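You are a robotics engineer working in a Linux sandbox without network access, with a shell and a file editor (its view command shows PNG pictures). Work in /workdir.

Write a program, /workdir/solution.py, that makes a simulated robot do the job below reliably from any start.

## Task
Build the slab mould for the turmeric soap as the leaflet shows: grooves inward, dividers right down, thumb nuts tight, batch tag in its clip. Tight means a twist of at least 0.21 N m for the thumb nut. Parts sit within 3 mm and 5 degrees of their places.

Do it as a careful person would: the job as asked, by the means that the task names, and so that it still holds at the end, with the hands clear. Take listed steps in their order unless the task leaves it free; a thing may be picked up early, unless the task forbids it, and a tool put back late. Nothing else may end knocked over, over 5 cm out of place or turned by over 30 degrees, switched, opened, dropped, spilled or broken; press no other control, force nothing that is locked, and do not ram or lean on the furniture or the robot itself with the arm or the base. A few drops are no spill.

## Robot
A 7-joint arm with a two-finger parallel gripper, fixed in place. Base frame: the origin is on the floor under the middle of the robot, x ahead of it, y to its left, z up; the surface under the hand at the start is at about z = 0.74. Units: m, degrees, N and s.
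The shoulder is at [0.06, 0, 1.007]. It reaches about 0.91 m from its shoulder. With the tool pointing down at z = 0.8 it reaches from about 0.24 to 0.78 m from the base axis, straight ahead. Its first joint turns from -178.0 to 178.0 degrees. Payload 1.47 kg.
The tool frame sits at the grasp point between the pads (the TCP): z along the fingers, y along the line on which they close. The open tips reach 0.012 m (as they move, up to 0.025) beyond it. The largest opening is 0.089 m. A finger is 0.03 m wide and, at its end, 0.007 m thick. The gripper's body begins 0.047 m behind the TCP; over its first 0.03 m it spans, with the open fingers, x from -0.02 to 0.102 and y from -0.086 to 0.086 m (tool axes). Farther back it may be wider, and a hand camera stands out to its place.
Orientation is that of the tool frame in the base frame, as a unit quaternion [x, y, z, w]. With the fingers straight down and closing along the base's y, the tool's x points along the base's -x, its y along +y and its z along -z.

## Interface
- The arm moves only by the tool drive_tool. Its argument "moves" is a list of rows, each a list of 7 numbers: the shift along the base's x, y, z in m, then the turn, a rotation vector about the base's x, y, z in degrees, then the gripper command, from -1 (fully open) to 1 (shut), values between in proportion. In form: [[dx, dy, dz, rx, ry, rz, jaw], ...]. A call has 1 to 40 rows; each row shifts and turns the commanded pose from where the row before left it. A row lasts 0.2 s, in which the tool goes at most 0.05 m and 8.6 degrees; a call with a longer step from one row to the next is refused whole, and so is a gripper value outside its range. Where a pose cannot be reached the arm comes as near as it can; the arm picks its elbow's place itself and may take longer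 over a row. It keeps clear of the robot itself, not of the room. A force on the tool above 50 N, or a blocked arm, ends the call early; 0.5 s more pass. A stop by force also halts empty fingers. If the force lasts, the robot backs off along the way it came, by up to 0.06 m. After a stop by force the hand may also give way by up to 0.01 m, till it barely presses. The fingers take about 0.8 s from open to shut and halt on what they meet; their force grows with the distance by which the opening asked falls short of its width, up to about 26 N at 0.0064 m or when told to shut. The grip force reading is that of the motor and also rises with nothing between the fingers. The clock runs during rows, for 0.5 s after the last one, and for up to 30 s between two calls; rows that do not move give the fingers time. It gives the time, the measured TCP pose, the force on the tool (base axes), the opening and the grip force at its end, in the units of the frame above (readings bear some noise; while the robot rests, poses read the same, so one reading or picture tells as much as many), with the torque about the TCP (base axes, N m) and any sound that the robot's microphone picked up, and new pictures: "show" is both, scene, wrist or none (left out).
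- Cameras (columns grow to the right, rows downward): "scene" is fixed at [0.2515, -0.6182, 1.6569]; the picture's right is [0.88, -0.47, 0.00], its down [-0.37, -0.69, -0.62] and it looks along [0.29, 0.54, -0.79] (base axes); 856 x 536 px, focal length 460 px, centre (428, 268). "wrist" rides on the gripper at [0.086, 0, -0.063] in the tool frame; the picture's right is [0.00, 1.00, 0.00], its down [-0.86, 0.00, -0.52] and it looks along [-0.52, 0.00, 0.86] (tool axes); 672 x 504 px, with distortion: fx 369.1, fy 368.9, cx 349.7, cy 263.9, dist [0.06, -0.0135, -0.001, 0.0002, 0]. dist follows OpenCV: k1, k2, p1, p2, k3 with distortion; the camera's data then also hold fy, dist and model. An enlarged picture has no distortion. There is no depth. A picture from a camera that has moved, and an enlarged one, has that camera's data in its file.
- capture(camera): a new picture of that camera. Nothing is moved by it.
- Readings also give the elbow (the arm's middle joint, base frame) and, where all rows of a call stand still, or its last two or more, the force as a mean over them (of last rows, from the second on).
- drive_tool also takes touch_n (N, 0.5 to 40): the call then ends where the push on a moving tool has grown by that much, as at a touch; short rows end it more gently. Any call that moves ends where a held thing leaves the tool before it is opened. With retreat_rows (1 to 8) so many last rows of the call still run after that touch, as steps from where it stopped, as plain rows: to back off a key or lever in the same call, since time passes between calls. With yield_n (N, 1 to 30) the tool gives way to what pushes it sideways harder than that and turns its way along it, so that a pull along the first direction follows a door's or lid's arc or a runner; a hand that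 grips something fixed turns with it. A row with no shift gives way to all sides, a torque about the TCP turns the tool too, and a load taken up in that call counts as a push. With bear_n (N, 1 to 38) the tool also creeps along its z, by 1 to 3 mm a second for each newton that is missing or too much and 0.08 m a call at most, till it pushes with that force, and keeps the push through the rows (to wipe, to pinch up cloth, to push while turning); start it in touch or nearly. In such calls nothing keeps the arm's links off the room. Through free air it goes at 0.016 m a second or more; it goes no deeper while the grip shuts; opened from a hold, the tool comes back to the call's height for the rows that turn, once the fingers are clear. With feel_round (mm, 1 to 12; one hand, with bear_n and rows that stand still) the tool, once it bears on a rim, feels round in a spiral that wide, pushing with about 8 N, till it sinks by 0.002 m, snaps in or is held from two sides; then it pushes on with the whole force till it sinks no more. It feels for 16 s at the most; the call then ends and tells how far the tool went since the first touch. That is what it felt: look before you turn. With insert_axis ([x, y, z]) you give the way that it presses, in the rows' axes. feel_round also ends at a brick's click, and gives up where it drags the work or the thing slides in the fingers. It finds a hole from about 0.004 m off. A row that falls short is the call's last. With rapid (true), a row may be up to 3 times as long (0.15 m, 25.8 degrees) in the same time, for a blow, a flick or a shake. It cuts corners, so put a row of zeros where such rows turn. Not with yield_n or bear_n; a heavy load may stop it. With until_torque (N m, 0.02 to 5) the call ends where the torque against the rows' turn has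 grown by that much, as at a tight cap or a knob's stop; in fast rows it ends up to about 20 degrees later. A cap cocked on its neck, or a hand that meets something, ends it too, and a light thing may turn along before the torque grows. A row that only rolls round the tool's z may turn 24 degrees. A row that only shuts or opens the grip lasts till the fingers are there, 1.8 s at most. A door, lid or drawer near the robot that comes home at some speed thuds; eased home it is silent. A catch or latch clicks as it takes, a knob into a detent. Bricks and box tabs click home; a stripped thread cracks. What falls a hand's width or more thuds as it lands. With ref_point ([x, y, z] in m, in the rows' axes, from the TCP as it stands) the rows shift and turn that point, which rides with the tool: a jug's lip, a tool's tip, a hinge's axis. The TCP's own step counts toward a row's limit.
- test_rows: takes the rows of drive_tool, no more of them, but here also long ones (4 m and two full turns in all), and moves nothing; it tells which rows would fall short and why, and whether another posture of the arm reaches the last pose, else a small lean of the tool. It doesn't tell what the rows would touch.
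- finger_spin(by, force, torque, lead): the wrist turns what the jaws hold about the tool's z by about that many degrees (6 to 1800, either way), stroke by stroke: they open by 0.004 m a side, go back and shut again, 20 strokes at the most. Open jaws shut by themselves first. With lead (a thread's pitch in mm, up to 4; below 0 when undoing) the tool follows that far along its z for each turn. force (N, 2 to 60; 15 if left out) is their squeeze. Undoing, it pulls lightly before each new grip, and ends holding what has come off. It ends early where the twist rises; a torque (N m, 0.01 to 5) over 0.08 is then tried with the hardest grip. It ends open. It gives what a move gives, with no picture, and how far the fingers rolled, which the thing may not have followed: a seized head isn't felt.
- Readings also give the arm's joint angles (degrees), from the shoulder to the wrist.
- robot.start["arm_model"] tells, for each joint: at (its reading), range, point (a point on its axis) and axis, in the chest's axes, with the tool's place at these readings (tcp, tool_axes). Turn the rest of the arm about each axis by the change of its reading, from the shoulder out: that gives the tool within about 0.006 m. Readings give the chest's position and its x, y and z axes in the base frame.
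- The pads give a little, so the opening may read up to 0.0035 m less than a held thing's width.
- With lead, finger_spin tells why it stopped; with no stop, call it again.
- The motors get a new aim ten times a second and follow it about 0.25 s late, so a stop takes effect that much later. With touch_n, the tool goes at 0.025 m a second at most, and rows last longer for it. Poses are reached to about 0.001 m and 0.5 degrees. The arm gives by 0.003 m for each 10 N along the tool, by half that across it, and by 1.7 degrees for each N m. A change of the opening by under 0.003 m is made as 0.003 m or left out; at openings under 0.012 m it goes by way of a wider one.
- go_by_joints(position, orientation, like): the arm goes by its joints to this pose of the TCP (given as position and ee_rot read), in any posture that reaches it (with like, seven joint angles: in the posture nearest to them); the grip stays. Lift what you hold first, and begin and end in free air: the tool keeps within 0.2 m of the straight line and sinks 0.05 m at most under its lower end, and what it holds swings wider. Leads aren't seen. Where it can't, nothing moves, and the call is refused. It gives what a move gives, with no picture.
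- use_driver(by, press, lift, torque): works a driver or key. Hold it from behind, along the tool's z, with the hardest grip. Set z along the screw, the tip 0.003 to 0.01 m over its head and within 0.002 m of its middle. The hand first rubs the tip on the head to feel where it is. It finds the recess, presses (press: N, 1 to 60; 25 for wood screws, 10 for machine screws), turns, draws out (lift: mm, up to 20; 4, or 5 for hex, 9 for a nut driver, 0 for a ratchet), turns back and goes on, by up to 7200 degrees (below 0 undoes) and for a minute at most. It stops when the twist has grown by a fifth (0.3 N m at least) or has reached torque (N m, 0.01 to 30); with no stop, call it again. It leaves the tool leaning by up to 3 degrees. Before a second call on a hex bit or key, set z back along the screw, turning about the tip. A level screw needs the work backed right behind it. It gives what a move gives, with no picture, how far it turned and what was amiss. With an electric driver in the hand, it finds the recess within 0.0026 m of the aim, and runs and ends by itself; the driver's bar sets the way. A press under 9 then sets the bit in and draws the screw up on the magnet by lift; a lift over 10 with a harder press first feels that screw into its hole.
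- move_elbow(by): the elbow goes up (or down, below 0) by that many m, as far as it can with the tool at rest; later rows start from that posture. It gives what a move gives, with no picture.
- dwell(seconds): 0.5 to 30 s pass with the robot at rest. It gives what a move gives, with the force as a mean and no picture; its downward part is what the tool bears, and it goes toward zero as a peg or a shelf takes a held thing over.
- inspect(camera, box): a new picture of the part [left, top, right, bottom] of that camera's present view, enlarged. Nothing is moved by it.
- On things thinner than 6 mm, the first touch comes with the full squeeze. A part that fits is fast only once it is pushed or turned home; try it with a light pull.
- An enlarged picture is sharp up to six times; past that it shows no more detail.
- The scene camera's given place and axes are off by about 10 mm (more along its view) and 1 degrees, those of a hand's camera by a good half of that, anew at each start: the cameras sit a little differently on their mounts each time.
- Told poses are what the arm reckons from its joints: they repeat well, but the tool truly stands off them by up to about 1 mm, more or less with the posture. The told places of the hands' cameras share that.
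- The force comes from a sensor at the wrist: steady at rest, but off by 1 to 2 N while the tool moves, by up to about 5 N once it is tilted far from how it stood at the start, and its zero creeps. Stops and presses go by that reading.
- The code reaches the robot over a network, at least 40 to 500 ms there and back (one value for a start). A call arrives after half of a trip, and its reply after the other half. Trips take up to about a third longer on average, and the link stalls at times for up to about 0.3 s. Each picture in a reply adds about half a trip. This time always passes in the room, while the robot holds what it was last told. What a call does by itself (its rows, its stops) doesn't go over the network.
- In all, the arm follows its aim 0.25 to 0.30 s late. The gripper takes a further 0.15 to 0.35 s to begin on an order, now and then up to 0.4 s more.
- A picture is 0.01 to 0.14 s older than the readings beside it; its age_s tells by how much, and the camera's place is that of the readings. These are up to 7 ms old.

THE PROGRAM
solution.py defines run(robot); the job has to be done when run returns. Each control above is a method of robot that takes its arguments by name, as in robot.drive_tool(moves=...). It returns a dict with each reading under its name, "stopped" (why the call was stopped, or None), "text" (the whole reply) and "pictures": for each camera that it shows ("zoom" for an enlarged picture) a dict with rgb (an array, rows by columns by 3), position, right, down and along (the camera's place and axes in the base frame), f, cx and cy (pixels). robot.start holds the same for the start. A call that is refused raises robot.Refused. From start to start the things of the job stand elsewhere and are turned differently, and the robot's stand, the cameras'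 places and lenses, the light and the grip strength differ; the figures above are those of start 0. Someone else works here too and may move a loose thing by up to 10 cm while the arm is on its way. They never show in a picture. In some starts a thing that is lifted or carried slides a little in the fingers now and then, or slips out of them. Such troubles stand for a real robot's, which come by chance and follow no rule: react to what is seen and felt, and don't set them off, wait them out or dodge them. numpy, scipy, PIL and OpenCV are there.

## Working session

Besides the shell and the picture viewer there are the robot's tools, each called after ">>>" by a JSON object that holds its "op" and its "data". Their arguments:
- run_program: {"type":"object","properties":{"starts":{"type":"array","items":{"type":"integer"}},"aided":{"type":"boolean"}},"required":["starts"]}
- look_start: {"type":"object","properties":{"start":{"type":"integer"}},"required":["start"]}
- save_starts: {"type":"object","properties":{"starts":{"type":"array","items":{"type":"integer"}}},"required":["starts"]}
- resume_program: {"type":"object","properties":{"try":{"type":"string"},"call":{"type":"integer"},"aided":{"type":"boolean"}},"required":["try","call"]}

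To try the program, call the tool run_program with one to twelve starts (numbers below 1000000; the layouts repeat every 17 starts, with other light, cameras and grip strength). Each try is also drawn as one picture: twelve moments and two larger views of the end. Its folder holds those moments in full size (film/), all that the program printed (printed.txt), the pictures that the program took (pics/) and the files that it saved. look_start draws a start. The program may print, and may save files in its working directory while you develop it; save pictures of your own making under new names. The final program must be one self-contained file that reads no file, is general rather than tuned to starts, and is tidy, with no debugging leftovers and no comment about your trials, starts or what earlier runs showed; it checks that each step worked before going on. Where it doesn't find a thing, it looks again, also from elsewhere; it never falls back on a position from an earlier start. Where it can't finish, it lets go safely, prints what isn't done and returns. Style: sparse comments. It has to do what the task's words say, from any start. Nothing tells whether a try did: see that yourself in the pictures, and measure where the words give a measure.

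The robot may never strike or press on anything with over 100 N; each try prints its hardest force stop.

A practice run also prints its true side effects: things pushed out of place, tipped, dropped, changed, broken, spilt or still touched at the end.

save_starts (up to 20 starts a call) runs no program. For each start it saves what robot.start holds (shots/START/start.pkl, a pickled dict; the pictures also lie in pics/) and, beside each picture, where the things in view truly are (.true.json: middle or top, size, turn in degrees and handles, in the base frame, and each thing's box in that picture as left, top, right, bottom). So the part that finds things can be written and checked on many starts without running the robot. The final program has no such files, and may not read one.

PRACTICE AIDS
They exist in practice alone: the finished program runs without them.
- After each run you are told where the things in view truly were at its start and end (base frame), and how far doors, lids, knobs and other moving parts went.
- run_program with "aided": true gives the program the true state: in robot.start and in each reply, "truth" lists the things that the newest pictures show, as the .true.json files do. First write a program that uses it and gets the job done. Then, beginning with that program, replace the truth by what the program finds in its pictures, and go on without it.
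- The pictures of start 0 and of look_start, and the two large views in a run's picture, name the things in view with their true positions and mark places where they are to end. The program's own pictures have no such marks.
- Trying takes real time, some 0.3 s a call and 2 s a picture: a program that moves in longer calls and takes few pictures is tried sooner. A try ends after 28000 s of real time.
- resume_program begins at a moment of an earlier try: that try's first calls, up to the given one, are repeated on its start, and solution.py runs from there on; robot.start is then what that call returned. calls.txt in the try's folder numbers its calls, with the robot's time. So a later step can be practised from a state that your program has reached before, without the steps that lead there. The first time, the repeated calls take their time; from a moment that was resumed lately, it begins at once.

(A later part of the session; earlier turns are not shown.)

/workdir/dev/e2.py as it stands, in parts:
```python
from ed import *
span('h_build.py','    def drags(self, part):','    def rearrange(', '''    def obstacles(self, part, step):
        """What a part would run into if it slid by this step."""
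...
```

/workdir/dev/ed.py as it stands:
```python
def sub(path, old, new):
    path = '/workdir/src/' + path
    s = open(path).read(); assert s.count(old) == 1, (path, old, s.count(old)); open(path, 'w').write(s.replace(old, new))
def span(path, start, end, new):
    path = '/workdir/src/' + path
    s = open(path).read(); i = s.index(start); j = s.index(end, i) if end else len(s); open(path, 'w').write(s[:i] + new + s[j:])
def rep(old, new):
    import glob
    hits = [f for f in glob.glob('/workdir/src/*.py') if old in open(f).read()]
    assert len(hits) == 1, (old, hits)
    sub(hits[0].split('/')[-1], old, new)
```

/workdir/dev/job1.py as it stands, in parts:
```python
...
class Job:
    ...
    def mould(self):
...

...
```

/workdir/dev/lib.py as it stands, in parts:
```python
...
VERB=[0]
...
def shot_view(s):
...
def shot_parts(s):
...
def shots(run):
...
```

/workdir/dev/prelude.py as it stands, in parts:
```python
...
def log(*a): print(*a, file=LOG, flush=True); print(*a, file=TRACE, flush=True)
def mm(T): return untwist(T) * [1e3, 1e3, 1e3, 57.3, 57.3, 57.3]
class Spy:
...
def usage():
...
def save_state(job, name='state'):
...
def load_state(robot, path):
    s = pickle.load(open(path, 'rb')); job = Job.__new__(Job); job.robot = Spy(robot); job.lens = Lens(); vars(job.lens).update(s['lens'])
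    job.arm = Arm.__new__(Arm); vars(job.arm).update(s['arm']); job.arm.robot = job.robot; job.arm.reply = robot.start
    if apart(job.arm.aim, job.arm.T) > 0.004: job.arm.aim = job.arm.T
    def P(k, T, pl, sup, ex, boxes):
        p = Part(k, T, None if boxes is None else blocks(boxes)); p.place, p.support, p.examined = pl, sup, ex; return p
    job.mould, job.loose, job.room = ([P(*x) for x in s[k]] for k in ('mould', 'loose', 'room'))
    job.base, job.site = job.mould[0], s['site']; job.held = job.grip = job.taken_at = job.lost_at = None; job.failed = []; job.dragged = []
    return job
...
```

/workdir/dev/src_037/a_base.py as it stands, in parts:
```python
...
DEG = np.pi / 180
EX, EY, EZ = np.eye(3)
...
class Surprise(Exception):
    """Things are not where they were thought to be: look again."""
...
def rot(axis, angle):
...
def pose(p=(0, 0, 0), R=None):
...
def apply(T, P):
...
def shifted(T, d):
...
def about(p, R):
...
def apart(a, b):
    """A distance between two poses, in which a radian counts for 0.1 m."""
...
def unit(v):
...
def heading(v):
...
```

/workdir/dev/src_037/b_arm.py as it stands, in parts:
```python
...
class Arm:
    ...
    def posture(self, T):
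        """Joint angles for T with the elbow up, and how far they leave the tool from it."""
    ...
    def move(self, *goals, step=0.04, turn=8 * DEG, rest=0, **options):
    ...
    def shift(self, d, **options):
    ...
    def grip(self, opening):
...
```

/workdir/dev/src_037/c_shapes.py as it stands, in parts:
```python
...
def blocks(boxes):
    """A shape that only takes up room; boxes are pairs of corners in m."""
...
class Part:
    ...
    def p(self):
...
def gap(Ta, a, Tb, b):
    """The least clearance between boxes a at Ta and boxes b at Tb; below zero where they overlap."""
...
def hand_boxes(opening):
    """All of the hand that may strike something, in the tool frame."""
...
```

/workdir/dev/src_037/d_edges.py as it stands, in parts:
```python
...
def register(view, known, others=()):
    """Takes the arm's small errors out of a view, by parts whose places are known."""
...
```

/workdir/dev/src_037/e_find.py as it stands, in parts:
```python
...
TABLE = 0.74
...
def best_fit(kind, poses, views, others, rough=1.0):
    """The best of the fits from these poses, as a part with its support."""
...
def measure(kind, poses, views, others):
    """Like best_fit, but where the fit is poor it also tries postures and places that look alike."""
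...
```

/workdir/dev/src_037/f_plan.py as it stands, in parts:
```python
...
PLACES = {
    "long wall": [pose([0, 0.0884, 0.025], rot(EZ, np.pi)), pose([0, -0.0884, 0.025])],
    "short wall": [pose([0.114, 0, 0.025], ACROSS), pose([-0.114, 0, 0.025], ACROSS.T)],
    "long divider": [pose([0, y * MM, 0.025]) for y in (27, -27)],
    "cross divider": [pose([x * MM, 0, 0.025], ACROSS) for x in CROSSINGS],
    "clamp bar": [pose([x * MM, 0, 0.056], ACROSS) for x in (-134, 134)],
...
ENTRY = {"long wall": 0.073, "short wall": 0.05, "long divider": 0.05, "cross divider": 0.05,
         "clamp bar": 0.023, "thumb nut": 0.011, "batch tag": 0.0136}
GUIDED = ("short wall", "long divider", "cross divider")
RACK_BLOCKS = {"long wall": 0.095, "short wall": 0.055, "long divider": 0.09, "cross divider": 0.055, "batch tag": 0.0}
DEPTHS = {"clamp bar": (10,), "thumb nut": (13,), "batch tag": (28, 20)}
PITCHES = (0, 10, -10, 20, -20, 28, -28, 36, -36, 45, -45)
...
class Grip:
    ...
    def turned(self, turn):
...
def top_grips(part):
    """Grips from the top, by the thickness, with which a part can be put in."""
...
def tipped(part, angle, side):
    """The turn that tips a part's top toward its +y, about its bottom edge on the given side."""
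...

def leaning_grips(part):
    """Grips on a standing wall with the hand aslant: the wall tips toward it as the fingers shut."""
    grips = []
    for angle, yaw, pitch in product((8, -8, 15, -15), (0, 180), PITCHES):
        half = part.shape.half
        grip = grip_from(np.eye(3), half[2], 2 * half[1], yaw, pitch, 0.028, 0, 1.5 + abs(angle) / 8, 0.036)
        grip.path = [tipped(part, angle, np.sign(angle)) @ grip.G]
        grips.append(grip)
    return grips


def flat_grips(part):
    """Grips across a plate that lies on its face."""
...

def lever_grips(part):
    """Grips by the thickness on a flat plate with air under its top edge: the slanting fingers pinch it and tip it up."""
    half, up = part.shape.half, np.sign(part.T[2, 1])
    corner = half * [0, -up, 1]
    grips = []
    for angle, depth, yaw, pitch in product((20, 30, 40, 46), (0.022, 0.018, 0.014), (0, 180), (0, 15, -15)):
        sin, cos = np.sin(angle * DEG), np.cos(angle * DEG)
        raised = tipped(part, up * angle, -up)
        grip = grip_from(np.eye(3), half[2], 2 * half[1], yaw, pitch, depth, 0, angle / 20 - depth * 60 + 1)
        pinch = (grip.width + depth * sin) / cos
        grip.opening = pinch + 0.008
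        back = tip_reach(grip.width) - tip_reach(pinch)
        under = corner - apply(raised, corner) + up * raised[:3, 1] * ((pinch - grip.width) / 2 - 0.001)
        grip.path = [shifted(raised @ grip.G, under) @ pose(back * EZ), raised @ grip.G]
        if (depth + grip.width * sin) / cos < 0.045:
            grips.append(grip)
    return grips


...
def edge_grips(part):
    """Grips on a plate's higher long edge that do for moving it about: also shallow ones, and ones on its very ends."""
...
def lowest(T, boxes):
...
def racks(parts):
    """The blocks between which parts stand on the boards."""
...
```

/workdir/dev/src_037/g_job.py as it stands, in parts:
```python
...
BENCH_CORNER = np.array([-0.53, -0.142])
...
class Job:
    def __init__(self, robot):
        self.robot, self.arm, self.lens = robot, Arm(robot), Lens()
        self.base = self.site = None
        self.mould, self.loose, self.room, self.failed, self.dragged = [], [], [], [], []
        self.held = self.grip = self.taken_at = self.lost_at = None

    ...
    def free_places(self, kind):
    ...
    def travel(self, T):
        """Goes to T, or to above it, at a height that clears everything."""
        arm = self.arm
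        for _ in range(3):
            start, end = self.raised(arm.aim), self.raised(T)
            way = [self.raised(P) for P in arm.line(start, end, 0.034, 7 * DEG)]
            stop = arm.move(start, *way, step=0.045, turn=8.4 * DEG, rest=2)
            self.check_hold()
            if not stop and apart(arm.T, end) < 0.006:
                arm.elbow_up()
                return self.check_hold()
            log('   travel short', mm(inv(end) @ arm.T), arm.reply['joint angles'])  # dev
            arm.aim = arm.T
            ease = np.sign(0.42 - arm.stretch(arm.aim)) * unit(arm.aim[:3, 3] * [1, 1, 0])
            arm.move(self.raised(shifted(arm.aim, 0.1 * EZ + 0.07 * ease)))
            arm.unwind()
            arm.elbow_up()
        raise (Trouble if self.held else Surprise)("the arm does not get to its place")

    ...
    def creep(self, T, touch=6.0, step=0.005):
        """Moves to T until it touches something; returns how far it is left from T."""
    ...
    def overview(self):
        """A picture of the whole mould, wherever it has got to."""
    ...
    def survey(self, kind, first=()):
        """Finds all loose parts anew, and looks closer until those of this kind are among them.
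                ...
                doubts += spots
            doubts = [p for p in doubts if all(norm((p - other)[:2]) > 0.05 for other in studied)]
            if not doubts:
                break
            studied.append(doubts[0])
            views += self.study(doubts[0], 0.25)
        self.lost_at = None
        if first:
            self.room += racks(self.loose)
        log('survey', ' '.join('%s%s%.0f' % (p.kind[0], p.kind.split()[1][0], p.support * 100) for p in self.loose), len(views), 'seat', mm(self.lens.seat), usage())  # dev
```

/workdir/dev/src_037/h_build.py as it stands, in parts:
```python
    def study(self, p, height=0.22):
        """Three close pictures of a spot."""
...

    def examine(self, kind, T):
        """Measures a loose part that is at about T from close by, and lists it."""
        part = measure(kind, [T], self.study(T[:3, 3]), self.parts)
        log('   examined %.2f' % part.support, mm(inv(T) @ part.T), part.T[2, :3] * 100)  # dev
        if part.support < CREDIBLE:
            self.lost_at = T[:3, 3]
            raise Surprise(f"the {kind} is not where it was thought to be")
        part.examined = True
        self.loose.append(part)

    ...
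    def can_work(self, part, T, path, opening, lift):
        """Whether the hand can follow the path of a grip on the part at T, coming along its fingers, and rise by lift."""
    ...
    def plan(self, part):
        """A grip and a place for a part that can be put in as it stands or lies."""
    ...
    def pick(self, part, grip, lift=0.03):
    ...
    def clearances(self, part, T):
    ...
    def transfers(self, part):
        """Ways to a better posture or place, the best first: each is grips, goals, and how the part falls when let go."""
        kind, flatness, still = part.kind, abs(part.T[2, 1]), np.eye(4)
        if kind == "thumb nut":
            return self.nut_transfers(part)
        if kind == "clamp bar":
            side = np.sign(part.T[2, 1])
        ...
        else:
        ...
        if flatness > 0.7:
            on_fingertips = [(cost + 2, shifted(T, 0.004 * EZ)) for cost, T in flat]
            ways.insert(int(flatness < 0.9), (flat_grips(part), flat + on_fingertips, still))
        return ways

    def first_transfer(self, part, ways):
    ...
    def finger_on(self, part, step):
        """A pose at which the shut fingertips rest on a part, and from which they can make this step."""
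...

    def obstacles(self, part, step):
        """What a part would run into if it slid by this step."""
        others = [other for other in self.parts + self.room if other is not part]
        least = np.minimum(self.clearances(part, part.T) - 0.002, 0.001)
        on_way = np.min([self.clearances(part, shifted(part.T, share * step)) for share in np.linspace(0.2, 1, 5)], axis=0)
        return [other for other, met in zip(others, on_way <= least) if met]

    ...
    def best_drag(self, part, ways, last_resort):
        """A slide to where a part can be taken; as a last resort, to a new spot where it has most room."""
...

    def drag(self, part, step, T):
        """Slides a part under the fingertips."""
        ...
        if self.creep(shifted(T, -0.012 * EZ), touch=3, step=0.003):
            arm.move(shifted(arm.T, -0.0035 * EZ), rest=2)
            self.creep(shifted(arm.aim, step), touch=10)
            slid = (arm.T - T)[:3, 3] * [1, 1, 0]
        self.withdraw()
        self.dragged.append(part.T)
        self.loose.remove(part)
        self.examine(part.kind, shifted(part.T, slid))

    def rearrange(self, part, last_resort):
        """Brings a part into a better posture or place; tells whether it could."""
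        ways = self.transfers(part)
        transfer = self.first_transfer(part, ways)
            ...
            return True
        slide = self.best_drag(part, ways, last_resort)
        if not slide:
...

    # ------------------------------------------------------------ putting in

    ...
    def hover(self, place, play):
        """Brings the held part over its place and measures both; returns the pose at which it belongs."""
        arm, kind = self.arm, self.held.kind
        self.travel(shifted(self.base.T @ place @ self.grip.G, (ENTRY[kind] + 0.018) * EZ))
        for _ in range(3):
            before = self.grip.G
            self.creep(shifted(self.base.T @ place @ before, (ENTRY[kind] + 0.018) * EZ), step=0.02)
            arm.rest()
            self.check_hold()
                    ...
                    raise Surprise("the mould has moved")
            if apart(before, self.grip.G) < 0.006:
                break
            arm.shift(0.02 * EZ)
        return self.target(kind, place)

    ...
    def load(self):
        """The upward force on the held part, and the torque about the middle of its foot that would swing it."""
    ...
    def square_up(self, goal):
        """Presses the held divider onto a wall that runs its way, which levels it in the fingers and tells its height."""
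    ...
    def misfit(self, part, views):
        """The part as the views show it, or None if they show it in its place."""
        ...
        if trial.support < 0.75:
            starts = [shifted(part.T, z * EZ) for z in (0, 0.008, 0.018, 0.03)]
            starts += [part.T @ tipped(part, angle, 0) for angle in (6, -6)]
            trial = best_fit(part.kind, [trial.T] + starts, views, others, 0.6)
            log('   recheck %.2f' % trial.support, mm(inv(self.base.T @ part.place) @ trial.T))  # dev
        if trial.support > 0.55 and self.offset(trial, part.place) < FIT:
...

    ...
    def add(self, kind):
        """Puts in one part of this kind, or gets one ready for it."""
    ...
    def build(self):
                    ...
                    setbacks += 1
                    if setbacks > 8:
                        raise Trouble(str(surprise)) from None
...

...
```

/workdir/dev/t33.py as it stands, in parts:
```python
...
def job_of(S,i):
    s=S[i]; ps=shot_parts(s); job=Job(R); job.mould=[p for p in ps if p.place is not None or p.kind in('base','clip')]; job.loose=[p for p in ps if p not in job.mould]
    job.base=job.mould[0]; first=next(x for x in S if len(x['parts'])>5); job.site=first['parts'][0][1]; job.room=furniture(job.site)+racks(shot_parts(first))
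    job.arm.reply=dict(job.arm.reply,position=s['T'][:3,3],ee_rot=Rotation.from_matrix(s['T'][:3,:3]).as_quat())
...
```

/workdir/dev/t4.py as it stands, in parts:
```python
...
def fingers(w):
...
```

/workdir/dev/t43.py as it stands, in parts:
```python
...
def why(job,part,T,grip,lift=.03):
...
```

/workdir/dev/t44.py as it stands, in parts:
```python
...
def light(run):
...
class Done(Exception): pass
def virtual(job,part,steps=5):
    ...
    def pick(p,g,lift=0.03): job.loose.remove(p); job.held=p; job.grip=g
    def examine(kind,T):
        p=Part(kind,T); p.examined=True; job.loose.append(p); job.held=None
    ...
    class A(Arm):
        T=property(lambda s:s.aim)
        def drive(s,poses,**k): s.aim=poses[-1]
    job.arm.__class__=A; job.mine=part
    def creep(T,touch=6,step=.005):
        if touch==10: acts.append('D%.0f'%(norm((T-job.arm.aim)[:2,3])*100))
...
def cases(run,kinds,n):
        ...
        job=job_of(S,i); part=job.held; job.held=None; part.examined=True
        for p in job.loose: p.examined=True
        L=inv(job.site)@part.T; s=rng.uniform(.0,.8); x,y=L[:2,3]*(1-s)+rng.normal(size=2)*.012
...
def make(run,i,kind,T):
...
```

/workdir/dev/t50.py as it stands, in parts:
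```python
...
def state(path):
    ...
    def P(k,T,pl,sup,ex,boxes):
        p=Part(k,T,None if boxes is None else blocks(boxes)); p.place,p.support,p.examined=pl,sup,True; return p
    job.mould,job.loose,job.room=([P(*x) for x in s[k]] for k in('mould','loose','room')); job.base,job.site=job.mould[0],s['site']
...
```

```bash
cd /workdir/dev; cat > e4.py <<'EOF'
from ed import *
s=open('/workdir/src/f_plan.py').read()
s+='''

def boards(parts, site):
    """The boards, each told by its divider nearest the base; taken as thinner than they are, since fingers may touch them."""
    found = []
    for kind, (low, high) in BOARDS.items():
        racked = [part for part in parts if part.kind == kind and racks([part])]
        if len(racked) == len(PLACES[kind]):
            part = min(racked, key=lambda part: norm(part.p - site[:3, 3]))
            right = part.T[:3, 1] * np.sign(part.T[:3, 1] @ site[:3, 0])
            T = pose([*part.p[:2], TABLE], rot(EZ, heading(right)))
            found.append(Part("board", T, blocks([[(*low, -0.05), (*high, 0.0035)]])))
    return found
'''
open('/workdir/src/f_plan.py','w').write(s)
rep('''DEPTHS = {''','''BOARDS = {"cross divider": ((-0.027, -0.225), (0.24, 0.1)), "long divider": ((-0.16, -0.16), (0.115, 0.16))}
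DEPTHS = {''')
rep("self.room += racks(self.loose)","self.room += racks(self.loose) + boards(self.loose, self.site)")
rep('''        """What a part would run into if it slid by this step."""
''','''        """What a part would run into if it slid by this step; it may rub along what it already touches."""
''')
rep('''        least = np.minimum(self.clearances(part, part.T) - 0.002, 0.001)
''','''        now, soon = self.clearances(part, part.T), self.clearances(part, shifted(part.T, 0.015 * unit(step)))
        least = np.where((now < 0.006) & (soon > now - 0.0015), -0.012, np.minimum(now - 0.002, 0.001))
''')
EOF
python e4.py; ./mk.sh all; cat > t51.py <<'EOF'
from t50 import *
from collections import Counter
job,part=state(sys.argv[1]); S=inv(job.site)
print(np.round((S@part.T)[:3,3]*1e3),np.round(part.T[2,:3]*100),'shoulder',np.round(apply(S,job.arm.shoulder)*1e3))
for grips,goals,_ in job.transfers(part)+[(top_grips(part)+lever_grips(part),[],0)]:
    ok=[g for g in grips if job.can_work(part,part.T,g.path,g.opening,.03)]
    print(len(grips),len(goals),'can take',len(ok),Counter(w.split()[0].split('/')[0] for g in grips[::3] for w in set(why(job,part,part.T,g))).most_common(5))
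    for g in ok[::max(1,len(ok)//6)]:
        print('  ',mm(g.G)[:3],g.G[:3,2],len(g.path),[why(job,part,T,g) for c,T in goals[:3]])
EOF
python t51.py 037_start235/s941 | cut -c1-330
```

```text
built 2100
[ 173. -138.   -7.] [  1. -87.  49.] shoulder [ 146. -525.  249.]
1710 2 can take 0 [('long', 1576), ('cross', 1394), ('base', 751), ('floor', 598), ('short', 559)]
108 4 can take 0 [('floor', 36), ('thumb', 26), ('board', 24), ('reach', 18), ('long', 6)]
996 0 can take 0 [('long', 957), ('cross', 719), ('base', 470), ('floor', 456), ('short', 298)]
```

```bash
cd /workdir/dev; cat > t52.py <<'EOF'
from t50 import *
job,part=state(sys.argv[1]); S=inv(job.site); arm=job.arm
for g in edge_grips(part):
    T=S@part.T@g.G
    if T[1,3]<-.2 and abs(g.opening-.011)<.001 and g.cost<3.6:
        st=part.T@g.path[0]
        print(np.round(T[:3,3]*1e3),T[:3,0],T[:3,2],why(job,part,part.T,g)[:3],'%.4f'%arm.posture(st)[1],'%.4f'%gap(st,hand_boxes(g.opening),part.T,part.shape.boxes))
EOF
python t52.py 037_start235/s941 | cut -c1-200 | head -24
```

```text
[ 149. -207.    4.] [0.07 1.   0.  ] [ 0.87 -0.06 -0.49] ['floor 726.7', 'base/4 -2', 'long wall/4 -17'] 0.0000 0.0035
[ 149. -215.    4.] [0.07 1.   0.  ] [ 0.87 -0.06 -0.49] ['floor 726.6', 'long wall/4 -9', 'long wall/4 -10'] 0.0000 0.0035
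[ 148. -221.    4.] [0.07 1.   0.  ] [ 0.87 -0.06 -0.49] ['floor 726.6', 'long wall/4 -3', 'long wall/4 -4'] 0.0000 0.0035
[ 141. -206.    9.] [0.07 1.   0.  ] [ 0.87 -0.06 -0.49] ['floor 731.6', 'long wall/4 -17', 'cross divider/4 -0'] 0.0000 0.0035
[ 140. -214.    9.] [0.07 1.   0.  ] [ 0.87 -0.06 -0.49] ['floor 731.6', 'long wall/4 -9', 'long wall/4 -10'] 0.0000 0.0035
[ 140. -220.    9.] [0.07 1.   0.  ] [ 0.87 -0.06 -0.49] ['floor 731.5', 'long wall/4 -3', 'long wall/4 -4'] 0.0000 0.0035
[ 147. -209.    5.] [-0.08  0.99  0.09] [ 0.87  0.12 -0.49] ['floor 725.7', 'long wall/4 -3'] 0.0000 0.0035
[ 147. -217.    5.] [-0.08  0.99  0.09] [ 0.87  0.12 -0.49] ['floor 725.7'] 0.0000 0.0035
[ 146. -223.    5.] [-0.08  0.99  0.09] [ 0.87  0.12 -0.49] ['floor 725.6'] 0.0000 0.0035
[ 139. -209.   10.] [-0.08  0.99  0.09] [ 0.87  0.12 -0.49] ['floor 730.7', 'long wall/4 -2'] 0.0000 0.0035
[ 148. -204.    5.] [ 0.22  0.97 -0.08] [ 0.84 -0.23 -0.49] ['floor 726.0', 'base/4 -17', 'long wall/4 -37'] 0.0000 0.0035
[ 147. -212.    5.] [ 0.22  0.97 -0.08] [ 0.84 -0.23 -0.49] ['floor 726.0', 'base/4 -10', 'long wall/4 -29'] 0.0000 0.0035
[ 147. -218.    5.] [ 0.22  0.97 -0.08] [ 0.84 -0.23 -0.49] ['floor 726.0', 'base/4 -7', 'long wall/4 -23'] 0.0000 0.0035
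[ 139. -203.   10.] [ 0.22  0.97 -0.08] [ 0.84 -0.23 -0.49] ['floor 731.0', 'base/4 -8', 'long wall/4 -38'] 0.0000 0.0035
[ 146. -211.    6.] [-0.23  0.96  0.17] [ 0.84  0.29 -0.46] ['floor 723.8'] 0.0000 0.0035
[ 147. -202.    6.] [ 0.36  0.92 -0.17] [ 0.79 -0.4  -0.46] ['floor 724.2', 'base/4 -30', 'long wall/4 -52'] 0.0000 0.0035
[ 149. -207.    4.] [-0.07 -1.   -0.  ] [ 0.87 -0.06 -0.49] ['reach 0.34 176', 'floor 726.7'] 0.0000 0.0035
[ 149. -215.    4.] [-0.07 -1.   -0.  ] [ 0.87 -0.06 -0.49] ['reach 0.34 176', 'floor 726.6'] 0.0000 0.0035
[ 148. -221.    4.] [-0.07 -1.   -0.  ] [ 0.87 -0.06 -0.49] ['reach 0.33 176', 'floor 726.6'] 0.0000 0.0035
[ 141. -206.    9.] [-0.07 -1.   -0.  ] [ 0.87 -0.06 -0.49] ['reach 0.35 175', 'floor 731.6'] 0.0000 0.0035
[ 140. -214.    9.] [-0.07 -1.   -0.  ] [ 0.87 -0.06 -0.49] ['reach 0.34 174', 'floor 731.6'] 0.0000 0.0035
[ 140. -220.    9.] [-0.07 -1.   -0.  ] [ 0.87 -0.06 -0.49] ['reach 0.34 174', 'floor 731.5'] 0.0000 0.0035
[ 148. -204.    5.] [-0.22 -0.97  0.08] [ 0.84 -0.23 -0.49] ['reach 0.38 176', 'floor 726.0'] 0.0000 0.0035
[ 147. -212.    5.] [-0.22 -0.97  0.08] [ 0.84 -0.23 -0.49] ['reach 0.38 176', 'floor 726.0'] 0.0000 0.0035
```

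```bash
cd /workdir/dev; cat > e5.py <<'EOF'
from ed import *
rep('''    def examine(self, kind, T):
        """Measures a loose part that is at about T from close by, and lists it."""
        part = measure(kind, [T], self.study(T[:3, 3]), self.parts)
''','''    def examine(self, kind, T, *or_at):
        """Measures a loose part that is at about T from close by, and lists it."""
        part = measure(kind, [T, *or_at], self.study(T[:3, 3]), self.parts)
''')
rep('''            arm.move(shifted(arm.T, -0.0035 * EZ), rest=2)
            self.creep(shifted(arm.aim, step), touch=10)
            slid = (arm.T - T)[:3, 3] * [1, 1, 0]
''','''            arm.move(shifted(arm.T, -0.0035 * EZ), rest=4, bear_n=10)
            arm.shift(step, step=0.005, bear_n=10, touch_n=20)
            arm.aim, slid = arm.T, (arm.T - T)[:3, 3] * [1, 1, 0]
''')
rep('''        self.examine(part.kind, shifted(part.T, slid))
''','''        shares = np.linspace(1, 0, int(norm(slid) / 0.02) + 2)
        self.examine(part.kind, *[shifted(part.T, share * slid) for share in shares])
''')
rep('''            on_fingertips = [(cost + 2, shifted(T, 0.004 * EZ)) for cost, T in flat]
            ways.insert(int(flatness < 0.9), (flat_grips(part), flat + on_fingertips, still))
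        return ways
''','''            flat += [(cost + 2, shifted(T, 0.004 * EZ)) for cost, T in flat]
            ways.insert(int(flatness < 0.9), (flat_grips(part), flat, still))
        if 0.7 < flatness < 0.995:
            tip = leaning(part)
            ways.append(([grip.turned(inv(tip)) for grip in flat_grips(part)], [(cost, T @ tip) for cost, T in flat], inv(tip)))
        return ways
''')
rep('''def lever_grips(part):''','''def leaning(part):
    """The turn about its low edge by which a plate leans, as far as the pads would still hold it so aslant."""
    face, top = np.sign(part.T[2, 1:3])
    return about(part.shape.half * [0, -face, -top], rot(EX, -face * top * min(np.arcsin(abs(part.T[2, 2])), 24 * DEG)))


def lever_grips(part):''')
rep('''def leaning_grips(part):''','''def near_misses(part):
    """Poses in which a part may be left instead: too high, leaning, or with one end up."""
    half = part.shape.half
    poses = [shifted(part.T, z * EZ) for z in (0, 0.008, 0.018, 0.03)] + [part.T @ tipped(part, angle, 0) for angle in (6, -6)]
    return poses + [part.T @ about(half * [end, 0, 1], rot(EY, end * rise / (2 * half[0])))
                    for end in (1, -1) for rise in (0.016, 0.032, 0.05) if part.kind in GUIDED]


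def leaning_grips(part):''')
rep('''            starts = [shifted(part.T, z * EZ) for z in (0, 0.008, 0.018, 0.03)]
            starts += [part.T @ tipped(part, angle, 0) for angle in (6, -6)]
            trial = best_fit(part.kind, [trial.T] + starts, views, others, 0.6)
''','''            trial = best_fit(part.kind, [trial.T] + near_misses(part), views, others, 0.6)
''')
rep('''        self.travel(shifted(self.base.T @ place @ self.grip.G, (ENTRY[kind] + 0.018) * EZ))
        for _ in range(3):
            before = self.grip.G
            self.creep(shifted(self.base.T @ place @ before, (ENTRY[kind] + 0.018) * EZ), step=0.02)
''','''        for _ in range(3):
            before = self.grip.G
            above = shifted(self.base.T @ place @ before, (ENTRY[kind] + 0.018) * EZ)
            self.travel(above)
            self.creep(above, step=0.02)
''')
rep('''            if apart(before, self.grip.G) < 0.006:
                break
            arm.shift(0.02 * EZ)
''','''            if apart(before, self.grip.G) < (0.004 if "divider" in kind else 0.006):
                break
            arm.shift(0.02 * EZ)
            if "divider" in kind and attempt < 2:
                self.square_up(self.base.T @ place)
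''')
rep('''        arm, kind = self.arm, self.held.kind
        for _ in range(3):
''','''        arm, kind = self.arm, self.held.kind
        for attempt in range(3):
''')
rep("if setbacks > 8:","if setbacks > 10:")
EOF
python e5.py; ./mk.sh all; grep -n "def apart" -A4 ../src/a_base.py; cat > t53.py <<'EOF'
from t50 import *
for a in sys.argv[1:]:
    job,part=state(a); print(a,part.kind,np.round((inv(job.site)@part.T)[:3,3]*1e3),np.round(part.T[2,:3]*100),np.round((part.T@inv(leaning(part)))[2,:3]*100),virtual(job,part),flush=True)
EOF
cat > t54.py <<'EOF'
from t33 import *
S=shots('037_start235'); job=job_of(S,76); VERB[0]=1
part=job.mould[-1]; print(part.kind); views=[shot_view(S[i]) for i in(75,76)]
for v in views: register(v,job.mould[:-1],job.loose+[part])
job.misfit(part,views)
EOF
(python t54.py; python t53.py 037_start235/s816 037_start235/s941 037_start182/s603 037_start182/s636) > /tmp/o1 2>&1 & python t53.py 037_start222/s451 037_start222/s467 037_start227/s184 037_start227/s979; wait; cat /tmp/o1
```

```text
built 2119
61:def apart(a, b):
62-    """A distance between two poses, in which a radian counts for 0.1 m."""
63-    return norm(untwist(inv(a) @ b) * [1, 1, 1, 0.1, 0.1, 0.1])
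64-
65-
long divider
   register 0.81 1417 [ 0.03 -0.04 -0.06 -0.06 -0.03  0.01]
   register 0.80 1133 [ 1.08 -0.46 -0.88 -0.15 -0.1  -0.1 ]
   check 0.27 [-0.57 -0.8   2.12 -0.11  0.06 -0.52]
   recheck 0.85 [-2.15 -1.37 24.87 -0.02 13.05 -0.13]
Traceback (most recent call last):
  File "/workdir/dev/t53.py", line 3, in <module>
    job,part=state(a); print(a,part.kind,np.round((inv(job.site)@part.T)[:3,3]*1e3),np.round(part.T[2,:3]*100),np.round((part.T@inv(leaning(part)))[2,:3]*100),virtual(job,part),flush=True)
                                                                                                                                                               ~~~~~~~^^^^^^^^^^
  File "/workdir/dev/t44.py", line 35, in virtual
    for _ in range(steps+5): job.add(kind)
                             ~~~~~~~^^^^^^
  File "allsrc", line 2073, in add
  File "allsrc", line 2073, in <genexpr>
  File "allsrc", line 1758, in rearrange
  File "allsrc", line 1741, in drag
TypeError: virtual.<locals>.examine() takes 2 positional arguments but 7 were givenTraceback (most recent call last):
  File "/workdir/dev/t53.py", line 3, in <module>
    job,part=state(a); print(a,part.kind,np.round((inv(job.site)@part.T)[:3,3]*1e3),np.round(part.T[2,:3]*100),np.round((part.T@inv(leaning(part)))[2,:3]*100),virtual(job,part),flush=True)
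                                                                                                                                                               ~~~~~~~^^^^^^^^^^
  File "/workdir/dev/t44.py", line 35, in virtual
    for _ in range(steps+5): job.add(kind)
                             ~~~~~~~^^^^^^
  File "allsrc", line 2073, in add
  File "allsrc", line 2073, in <genexpr>
  File "allsrc", line 1758, in rearrange
  File "allsrc", line 1741, in drag
TypeError: virtual.<locals>.examine() takes 2 positional arguments but 12 were given
```

```bash
cd /workdir/dev; python - <<'EOF'
s=open('t44.py').read()
s=s.replace("def examine(kind,T):","def examine(kind,T,*more):")
s=s.replace("def drive(s,poses,**k): s.aim=poses[-1]","""def drive(s,poses,**k):
            if 'bear_n' in k and norm((poses[-1]-s.aim)[:2,3])>.01: acts.append('D%.0f'%(norm((poses[-1]-s.aim)[:2,3])*100))
            s.aim=poses[-1]""")
open('t44.py','w').write(s)
s=open('t33.py').read()
s=s.replace("+racks(shot_parts(first))","+racks(shot_parts(first))+boards(shot_parts(first),job.site)")
open('t33.py','w').write(s)
EOF
python t53.py 037_start235/s816 037_start235/s941 037_start182/s603 > /tmp/o1 2>&1 & python t53.py 037_start222/s451 037_start222/s467 037_start227/s184 037_start227/s979; wait; cat /tmp/o1
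cat > t55.py <<'EOF'
"""do the grips that were really used stay clear of the boards?"""
from t44 import *
import os
for d in sorted(glob.glob('/workdir/runs/03[3-6]_*')):
    run=d.split('/')[-1]; S=light(run); out=[]
    for i,s in enumerate(S):
        if s['name']=='pick':
            job=job_of(S,i); B=[b for b in job.room if b.kind=='board']
            g=min(gap(s['T'],hand_boxes(s['w']+.007),b.T,b.shape.hull) for b in B)
            if g<.003 or len(B)<2: out.append('%s@%d %.1f z%.0f'%(job.held.kind,i,g*1e3,job.held.p[2]*1e3))
    if out: print(run,int(run[9:])%17,out)
EOF
python t55.py
```

```text
037_start222/s451 cross divider [190.  48. -13.] [-1. 98. 19.] [ -1. 100.   0.] n n D18 T P
037_start222/s467 cross divider [191.  79. -13.] [-1. 98. 18.] [ -1. 100.   0.] n n D18 T P
037_start227/s184 short wall [172.  15.  -2.] [ -1. -82.  57.] [ -1. -98.  19.] o D6 n D21 T P
037_start227/s979 cross divider [186.  47. -13.] [-0. 97. 23.] [ -0. 100.   0.] D18 D3 FAIL
037_start235/s816 cross divider [173.  27.  -5.] [  1. -87.  49.] [   1. -100.   10.] o o D9 D12 D18 T P
037_start235/s941 cross divider [ 173. -138.   -7.] [  1. -87.  49.] [   1. -100.   10.] T P
037_start182/s603 cross divider [192.  30. -16.] [   0. -100.    0.] [   0. -100.    0.] D15 D18 D15 T P
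033_start179 9 ['thumb nut@113 2.0 z747']
034_start181 11 ['long wall@88 0.5 z750', 'thumb nut@164 1.8 z747']
034_start184 14 ['thumb nut@96 1.7 z749']
035_start174 4 ['long wall@30 2.9 z749']
035_start181 11 ['thumb nut@110 2.2 z748']
035_start182 12 ['long wall@27 530.8 z773', 'long wall@33 643.1 z773', 'long wall@50 539.6 z774', 'long wall@55 254.7 z807', 'short wall@63 19.1 z774', 'short wall@70 19.2 z774', 'long divider@82 452.5 z774', 'long divider@129 490.8 z773', 'long divider@183 493.3 z773', 'cross divider@201 20.0 z774', 'cross divider@207 19.6 z774', 'cross divider@213 19.4 z774', 'cross divider@219 18.5 z774', 'clamp bar@232 352.9 z756', 'clamp bar@238 397.4 z757', 'thumb nut@256 7.0 z755']
035_start183 13 ['thumb nut@108 1.5 z748']
```

```bash
cd /workdir/dev; cat > e6.py <<'EOF'
from ed import *
span('h_build.py','    def obstacles(self, part, step):','    def drag(self, part, step, T):', '''    def can_slide(self, part, step):
        """Whether a part runs into nothing if it slides by this step; it may rub along what it already touches."""
        now, soon = self.clearances(part, part.T), self.clearances(part, shifted(part.T, 0.015 * unit(step)))
        least = np.where((now < 0.006) & (soon > now - 0.0015), -0.012, np.minimum(now - 0.002, 0.001))
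        return all((self.clearances(part, shifted(part.T, share * step)) > least).all() for share in np.linspace(0.2, 1, 5))

    def drags(self, part):
        """The ways to slide a part to a new spot, the shortest first: each is a step and the pose of the fingers."""
        bounds = np.minimum(apply(inv(self.site), part.p)[:2] - 0.008, BENCH_CORNER)
        bearings = [*(heading(part.T[:3, 0]) + np.radians([0, 180, 90, -90, 45, -45, 135, -135])),
                    *(heading(-self.site[:3, 1]) + np.radians([0, 6, -6]))]
        for length, bearing in product(np.arange(1, 8) * 0.03, bearings):
            step = rot(EZ, bearing) @ EX * length
            new = all(norm(part.p + step - p) > 0.015 for p in self.dragged_from)
            if new and (apply(inv(self.site), part.p + step)[:2] > bounds).all() and self.can_slide(part, step):
                T = self.finger_on(part, step)
                if T is not None and (apply(inv(self.site), T[:3, 3] + step)[:2] > bounds - 0.02).all():
                    yield step, T

    def helps(self, part, step, ways):
        """Whether a part could be put in, or moved in one of the ways, after this step or most of it."""
        start = part.T
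        for short in (0, 0.01):
            part.T = shifted(start, step - short * unit(step))
            able, part.T = self.plan(part) or self.first_transfer(part, ways), start
            if not able:
                return False
        return True

    def nuts_beside(self, part):
        """The loose nuts along the lane in which a plate lies."""
        lane = part.shape.hull + [[-0.25, 0, 0], [0.25, 0, 0]]
        return [nut for nut in self.loose if nut.kind == "thumb nut" != part.kind and not nut.examined
                and gap(part.T, lane, nut.T, nut.shape.hull) < 0.03]

''')
span('h_build.py','        slide = self.best_drag(part, ways, last_resort)','    # ------------------------------------------------------------ putting in','''        slide = next((slide for slide in self.drags(part) if self.helps(part, slide[0], ways)), None)
        if not slide and last_resort:
            if any(self.rearrange(nut, False) for nut in self.nuts_beside(part)):
                return True
            slide = max(self.drags(part), default=None,
                        key=lambda way: self.clearances(part, shifted(part.T, way[0])).min() + 0.05 * norm(way[0]))
        if slide:
            self.drag(part, *slide)
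        return bool(slide)

''')
rep('''        """Brings a part into a better posture or place; tells whether it could."""
''','''        """Brings a part into a better posture or place, or as a last resort gives it more room; tells whether it could."""
''')
rep("self.dragged.append(part.T)","self.dragged_from.append(part.p)")
rep("self.failed, self.dragged = ","self.failed, self.dragged_from = ")
EOF
python e6.py; sed -i 's/job.dragged = /job.dragged_from = /' prelude.py; ./mk.sh all
python t53.py 037_start235/s816 037_start235/s941 037_start182/s603 > /tmp/o1 2>&1 & python t53.py 037_start222/s451 037_start222/s467 037_start227/s184 037_start227/s979; wait; cat /tmp/o1
```

```text
built 2109
037_start222/s451 cross divider [190.  48. -13.] [-1. 98. 19.] [ -1. 100.   0.] D3 FAIL
037_start222/s467 cross divider [191.  79. -13.] [-1. 98. 18.] [ -1. 100.   0.] D3 FAIL
037_start227/s184 short wall [172.  15.  -2.] [ -1. -82.  57.] [ -1. -98.  19.] o D6 D9 D12 T P
037_start227/s979 cross divider [186.  47. -13.] [-0. 97. 23.] [ -0. 100.   0.] D18 D3 FAIL
037_start235/s816 cross divider [173.  27.  -5.] [  1. -87.  49.] [   1. -100.   10.] o o D9 D12 D18 T P
037_start235/s941 cross divider [ 173. -138.   -7.] [  1. -87.  49.] [   1. -100.   10.] T P
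037_start182/s603 cross divider [192.  30. -16.] [   0. -100.    0.] [   0. -100.    0.] D15 D18 D18 T P
```

```bash
cd /workdir/dev; sed -i "s/p.place,p.support,p.examined=pl,sup,True/p.place,p.support,p.examined=pl,sup,'nut' not in k/" t50.py; sed -i "s/for p in job.loose: p.examined=True/for p in job.loose: p.examined='nut' not in p.kind/" t44.py
python t53.py 037_start235/s816 037_start182/s603 > /tmp/o1 2>&1 & python t53.py 037_start222/s451 037_start222/s467 037_start227/s184 037_start227/s979; wait; cat /tmp/o1; (OMP_NUM_THREADS=1 timeout 450 python t44.py 1 > /tmp/o1 &  OMP_NUM_THREADS=1 timeout 450 python t44.py 2 > /tmp/o2; wait); grep -h "FAIL\|D.*D.*D" /tmp/o1 /tmp/o2; wc -l /tmp/o1 /tmp/o2
```

```text
037_start222/s451 cross divider [190.  48. -13.] [-1. 98. 19.] [ -1. 100.   0.] n n D18 T P
037_start222/s467 cross divider [191.  79. -13.] [-1. 98. 18.] [ -1. 100.   0.] n n D18 T P
037_start227/s184 short wall [172.  15.  -2.] [ -1. -82.  57.] [ -1. -98.  19.] o D3 D6 D3 FAIL
037_start227/s979 cross divider [186.  47. -13.] [-0. 97. 23.] [ -0. 100.   0.] n D18 D3 FAIL
037_start235/s816 cross divider [173.  27.  -5.] [  1. -87.  49.] [   1. -100.   10.] o o n D15 T P
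037_start182/s603 cross divider [192.  30. -16.] [   0. -100.    0.] [   0. -100.    0.] n D15 D18 D15 T P
1 13 205 short wall [195  14  -1] [ 0 81 59] 82 | o n n D6 D3 FAIL 82s
1 17 205 cross divider [169  47  -3] [ -4 -87  49] 87 | o o o n n D3 D6 FAIL 45s
1 27 206 cross divider [173   5  -5] [  1  86 -50] 91 | n D12 D9 D6 D3 FAIL 60s
2 20 179 clamp bar [-503   46   -6] [ 0 53 85] 100 | o D18 D3 D3 D6 D3 D3 D6 D3 D3 FAIL 12s
   88 /tmp/o1
   88 /tmp/o2
  176 total
```

```bash
cd /workdir/dev; cat > t56.py <<'EOF'
from t50 import *
for a in sys.argv[1:]:
    a,L=a.split(':')
    job,part=state(a) if '/' in a else make(*pickle.load(open('cases1.pkl','rb'))[int(a)]); S=inv(job.site)
    for n in job.nuts_beside(part): job.loose.remove(n)
    d=part.T[:3,0]*-np.sign(part.T[:3,0]@job.site[:3,1])*[1,1,0]
    print(a,'slides',[(np.round(S[:2,:3]@s*1e3).astype(int).tolist()) for s,T in job.drags(part) if norm(s)>.1])
    part.T=shifted(part.T,d*float(L))
    print(np.round((S@part.T)[:3,3]*1e3),np.round(part.T[2,:3]*100),'low %.1f'%(lowest(part.T,part.shape.hull)*1e3),'shoulder',np.round(apply(S,job.arm.shoulder)*1e3))
    for grips,goals,_ in job.transfers(part):
        if len(grips)>400: continue
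        ok=[g for g in grips if job.can_work(part,part.T,g.path,g.opening,.03)]
        print(' ',len(grips),len(goals),'can take',len(ok))
        for g in sorted(grips,key=lambda g:len(why(job,part,part.T,g)))[:3]: print('     ',np.round((S@part.T@g.G)[:3,3]*1e3),'%.0f'%(g.opening*1e3),why(job,part,part.T,g),[why(job,part,T,g)[:2] for c,T in goals[-2:]])
EOF
python t56.py 037_start227/s979:.18 037_start182/s603:.15 27:.12 | cut -c1-250
```

```text
037_start227/s979 slides [[-2, -120], [0, -120], [-13, -119], [-3, -150], [0, -150], [-16, -149], [-3, -180], [0, -180], [-19, -179]]
[ 183. -133.  -13.] [-0. 97. 23.] low 740.1 shoulder [ 143. -460.  246.]
  108 4 can take 0
      [ 178. -136.    8.] 64 ['base/4 -4'] [[], []]
      [ 178. -136.    9.] 56 ['base/4 -4'] [[], []]
      [ 178. -121.    9.] 56 ['base/0 -14'] [[], []]
  108 4 can take 2
      [ 183. -189.    3.] 64 [] [['reach 0.43 161'], ['reach 0.43 162']]
      [ 183. -189.    4.] 56 [] [['reach 0.43 161'], ['reach 0.43 162']]
      [ 183. -178.    0.] 64 ['board/0 1'] [['reach 0.46 161'], ['reach 0.46 161']]
037_start182/s603 slides [[6, -120], [0, -120], [13, -119], [8, -150], [0, -150], [16, -149]]
[ 199. -120.  -16.] [   0. -100.    0.] low 740.7 shoulder [  35. -489.  247.]
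  108 6 can take 0
      [ 201. -165.    2.] 64 ['board/0 -2'] [['reach 0.46 180'], ['reach 0.46 179']]
      [ 201. -165.    4.] 56 ['board/0 -2'] [['reach 0.46 180'], ['reach 0.46 179']]
      [ 201. -150.    2.] 64 ['board/0 -2'] [['reach 0.45 180'], ['reach 0.45 179']]
27 slides [[2, -120], [0, -120]]
[ 175. -114.   -5.] [  1.  86. -50.] low 740.1 shoulder [ -24. -493.  248.]
  108 2 can take 0
      [185. -51.  15.] 56 ['board/0 -6'] [[], []]
      [185. -51.  15.] 56 ['board/0 -6'] [['reach 0.53 -174'], ['reach 0.53 -174']]
      [ 186. -159.   11.] 64 ['floor 733.8', 'board/0 -10'] [[], []]
  108 2 can take 0
      [ 174. -160.    3.] 64 ['board/0 -4'] [[], []]
      [ 174. -160.    5.] 56 ['board/0 -4'] [[], []]
      [ 174. -145.    4.] 64 ['board/0 -4'] [['long divider/0 1'], []]
```

```bash
cd /workdir/dev; cat > e7.py <<'EOF'
from ed import *
rep("product(np.arange(1, 8) * 0.03, bearings)","product((0.01, *np.arange(1, 8) * 0.03), bearings)")
rep("for short in (0, 0.01):","for short in (0, min(0.01, 0.2 * norm(step))):")
EOF
python e7.py; cat > run_resume.py <<'EOF'
def run(robot):
    import glob
    here = np.array(robot.start['position'])
    want = open('/workdir/dev/want.txt').read().split()
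    d, f = min((norm(pickle.load(open(f, 'rb'))['arm']['aim'][:3, 3] - here), f) for f in ['/workdir/runs/%s.pkl' % w for w in want]); log('state', f, d)
    job = load_state(robot, f)
    if not any(p.kind == 'board' for p in job.room):
        h = open(f[:f.rfind('/')] + '/shots.pkl', 'rb')
        while len((o := pickle.load(h))['parts']) < 6: pass
        job.room += boards([Part(k, T) for k, T, _ in o['parts']], job.site)
    global LIMIT; LIMIT = robot.start['time_s'] + 800
    kind = next(k for k in PLACES if job.free_places(k)); n = len(job.free_places(kind))
    try:
        for _ in range(12):
            try:
                save_state(job, 's%d' % job.robot.n); job.add(kind)
            except Surprise as surprise:
                log('SURPRISE', surprise); job.survey(kind)
            if all(p.T[2, 2] > 0.98 for p in job.loose if p.kind == kind) and len(job.free_places(kind)) < n: break
        job.overview(); log('DONE %.0fs' % job.arm.reply['time_s'], job.free_places(kind).__len__(), usage())
    except Exception:
        log(traceback.format_exc().strip())
EOF
echo 037_start222/s451 037_start235/s816 037_start182/s603 037_start227/s184 037_start227/s979 > want.txt; ./mk.sh resume
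python t53.py 037_start182/s603 037_start227/s979 > /tmp/o1 2>&1 & python t53.py 037_start227/s184; wait; cat /tmp/o1; cat > brief.sh <<'EOF'
#!/bin/bash
grep "rearrange\|^   drag\|transfer\|SURPRISE\|^# \|gripped\|Trouble\|Error\|Refused\|examined\|DONE\| drag<\|shift<drag\|check 0" /workdir/runs/$1/trace.txt | sed 's/array//g; s/  */ /g; s/<rearrange[^ ]*//; s/tilt.*yaw/yaw/; s/stopped in row/STOP/; s/: the force.*//' | cut -c1-140
EOF
chmod +x brief.sh
```

```text
built 2109
037_start227/s184 short wall [172.  15.  -2.] [ -1. -82.  57.] [ -1. -98.  19.] o D1 D6 D18 T P
037_start182/s603 cross divider [192.  30. -16.] [   0. -100.    0.] [   0. -100.    0.] n D15 D1 T P
037_start227/s979 cross divider [186.  47. -13.] [-0. 97. 23.] [ -0. 100.   0.] n D18 D1 T P
```

>>> {"op": "resume_program", "data": {"try": "037_start222", "call": 451, "aided": true}}

```text
start 222: the program ran to its end; ended at 1657 s after 449 calls; force stops 0; side effects: none; picture: runs/038_start222/film.png
truly, at the start (base frame, m): mould base middle [0.511, 0.102, 0.786], turned -90.0 degrees; short mould wall middle [0.544, -0.294, 0.773], turned -7.0 degrees; long divider middle [0.489, 0.463, 0.773], turned 6.0 degrees; clamp bar middle [0.497, 0.381, 0.754], turned -84.0 degrees; long mould wall middle [0.479, 0.557, 0.773], turned -174.0 degrees; long mould wall middle [0.484, 0.507, 0.773], turned -174.0 degrees; long divider middle [0.492, 0.425, 0.773], turned 6.0 degrees; clamp bar middle [0.502, 0.334, 0.754], turned -84.0 degrees; short mould wall middle [0.538, -0.34, 0.773], turned -7.0 degrees; cross divider middle [0.565, -0.128, 0.773], turned -7.0 degrees; cross divider middle [0.56, -0.169, 0.773], turned -7.0 degrees; cross divider middle [0.554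, -0.21, 0.773], turned -7.0 degrees; batch tag middle [0.374, -0.319, 0.789], turned -7.0 degrees; cross divider middle [0.549, -0.251, 0.773], turned -7.0 degrees; thumb nut middle [0.431, -0.112, 0.756], turned -97.0 degrees; thumb nut middle [0.363, -0.118, 0.756], turned -59.0 degrees
truly, at the end (base frame, m): mould base middle [0.507, 0.176, 0.786], turned -93.0 degrees; short mould wall middle [0.496, 0.029, 0.791], turned -7.0 degrees; long divider middle [0.534, 0.17, 0.762], turned 80.0 degrees; clamp bar middle [0.5, 0.408, 0.754], turned -89.0 degrees; long mould wall middle [0.419, 0.181, 0.785], turned -93.0 degrees; long mould wall middle [0.596, 0.172, 0.785], turned 87.0 degrees; long divider middle [0.476, 0.179, 0.785], turned 85.0 degrees; clamp bar middle [0.5, 0.36, 0.754], turned -89.0 degrees; short mould wall middle [0.514, 0.291, 0.785], turned 177.0 degrees; cross divider middle [0.555, -0.096, 0.765], turned -6.0 degrees; cross divider middle [0.507, 0.066, 0.81], turned 4.0 degrees; cross divider middle [0.554, -0.21, 0.773], turned -7.0 degrees; batch tag middle [0.374, -0.319, 0.789], turned -7.0 degrees; cross divider middle [0.549, -0.249, 0.773], turned -7.0 degrees; thumb nut middle [0.489, 0.463, 0.756], turned -45.0 degrees; thumb nut middle [0.538, -0.34, 0.756], turned -90.0 degrees
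```

```bash
cd /workdir; dev/brief.sh 038_start222 | head -60
```

```text
# rearrange cross divider [(([190.4, 47.6, -13.3]), ([-0.6, 98.1, 19.3]))]
 transfer cost 0.00 [ -0. 0. 17.4 127.3 127.3 0. ] open 42 1
@3 861s pick [ 364.7 -118.1 888.4] yaw -104.3 F [0.1 0.5 0. ] M [-6. 2. 0.] w 42.0 
@6 869s grip<pick [ 364. -118.2 773.9] yaw -104.3 F [0.1 0.3 0.2] M [-4. 2. -1.] w 28.1 
 gripped 28.1 short 0.0
 examined 0.95 [-0.1 0.4 0.8 0. 0. 0.3] [ 0. 0. 100.]
# rearrange cross divider [(([190.4, 47.6, -13.3]), ([-0.6, 98.1, 19.3]))]
 transfer cost 0.00 [ -0. 0. 17.4 127.3 127.3 0. ] open 42 1
@26 911s pick [ 431.4 -112. 887.9] yaw -97.0 F [ 0.2 0.5 -0.1] M [-7. 3. 0.] w 42.3 
@29 920s grip<pick [ 432.1 -111.8 773.9] yaw -97.0 F [0.1 0.4 0.1] M [-4. 2. 0.] w 28.1 
 gripped 28.1 short 0.0
@33 929s elbow_up<travel<set_down [489.9 463.6 891.3] yaw -44.8 F [ 0.2 0.5 -0.2] M [-8. 3. -1.] w 28.1 
 examined 0.95 [-0. 0.2 1. 0. 0. -0.1] [ 0. 0. 100.]
# rearrange cross divider [(([190.4, 47.6, -13.3]), ([-0.6, 98.1, 19.3]))]
 drag [-180. 0.3 0. ] [ -0. -0. -100.]
SURPRISE the cross divider has moved
# cross divider [353.3 39.1 11.8] [ -0.2 -0.1 100. ] cost 0.00 G [ 0. 0. 13.8] z [ 0. -0. -100.] 1046s
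 gripped 4.1 short 0.0
 examined 0.94 [-0.4 -0.5 0.8 -0.1 -0.2 0.1] [ 0.1 -0.2 100. ]
SURPRISE the mould has moved
# cross divider [353.8 39. 11.8] [ 0.1 0.1 100. ] cost 0.00 G [ 0. 0. 13.8] z [ 0. -0. -100.] 1182s
 gripped 4.1 short 0.0
 examined 0.94 [-1. 0.1 -0.2 -0.2 -0. 0. ] [ 0.1 -0.2 100. ]
SURPRISE the mould has moved
# cross divider [353.6 38.6 11.5] [ -0.2 0. 100. ] cost 0.00 G [ 0. 0. 13.8] z [ 0. -0. -100.] 1312s
 gripped 4.1 short 0.0
 examined 0.95 [-0.5 -0. 0.1 -0.2 -0.2 -0. ] [ 0.2 -0.2 100. ]
SURPRISE the mould has moved
# cross divider [353.5 38.3 12.1] [ 0.1 -0. 100. ] cost 0.00 G [ 0. 0. 13.8] z [ 0. -0. -100.] 1443s
 gripped 4.1 short 0.0
 examined 0.93 [-0.7 -0.6 0.6 -0.1 -0. -0. ] [ 0.1 -0.2 100. ]
SURPRISE the mould has moved
# cross divider [353.9 38.2 12.3] [ 0.1 0. 100. ] cost 0.00 G [ 0. 0. 13.8] z [ 0. -0. -100.] 1575s
 gripped 4.1 short 0.0
 examined 0.88 [ 0.1 2.8 -0.5 -3.6 -0.2 0. ] [ 0.4 -6.3 99.8]
SURPRISE the mould has moved
RuntimeError: dev time limit
```

```bash
cd /workdir/dev
python - <<'EOF'
import pickle,numpy as np
for s in (222,227,235,182,211,230):
    f=open('/workdir/runs/037_start%d/shots.pkl'%s,'rb')
    while len((o:=pickle.load(f))['parts'])<6: pass
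    print(s,np.round(o['parts'][0][1][:2,3],3))
EOF
cat > run_stage.py <<'EOF'
def run(robot):
    job = Job(Spy(robot))
    global LIMIT; LIMIT = 1500
    plans = {(0.511, 0.102): ('cross divider', 0.170, 1), (0.512, 0.164): ('short wall', 0.185, -1),
             (0.582, 0.155): ('cross divider', 0.187, -1), (0.547, 0.059): ('cross divider', 0.168, 1)}
    add, done = job.add, []
    def my_add(kind):
        what, x, way = plans[min(plans, key=lambda p: norm(p - job.site[:2, 3]))]
        if kind == what and not done:
            done.append(1)
            part = min((p for p in job.loose if p.kind == kind), key=lambda p: norm(p.p - job.base.p))
            grip, _ = job.plan(part); y = apply(inv(job.site), part.p)[1]
            R = (inv(job.site) @ part.T)[:3, :3]; R = rot(EY, way * 8 * DEG) @ rot(EZ, np.sign(R[1, 0]) * np.pi / 2)
            job.pick(part, grip)
            goal = job.site @ pose([x, min(y, 0.04), 0.022], R)
            job.travel(goal @ grip.G); job.creep(goal @ grip.G, touch=4)
            job.arm.move(about(goal[:3, 3] + 0.01 * EZ, rot(job.site[:3, 1], (way > 0) * 22 * DEG)) @ shifted(job.arm.aim, job.site[:3, 0] * 0.015 * (way > 0)))
            job.held = None; job.arm.grip(0.06); job.arm.shift(0.08 * EZ); log('# staged', kind)
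            job.lost_at = goal[:3, 3]
            raise Surprise('staged')
        if done and kind != what: raise StopIteration
        save_state(job, 's%d' % job.robot.n); add(kind)
    job.add = my_add
    try:
        job.build()
    except StopIteration:
        job.overview(); log('DONE %.0fs' % job.arm.reply['time_s'], usage())
    except Exception:
        log(traceback.format_exc().strip())
EOF
./mk.sh stage; rm -rf src_039; cp -r ../src src_039
```

```text
222 [0.511 0.102]
227 [0.513 0.165]
235 [0.583 0.154]
182 [0.547 0.059]
211 [0.404 0.351]
230 [ 0.571 -0.05 ]
built 2109
```

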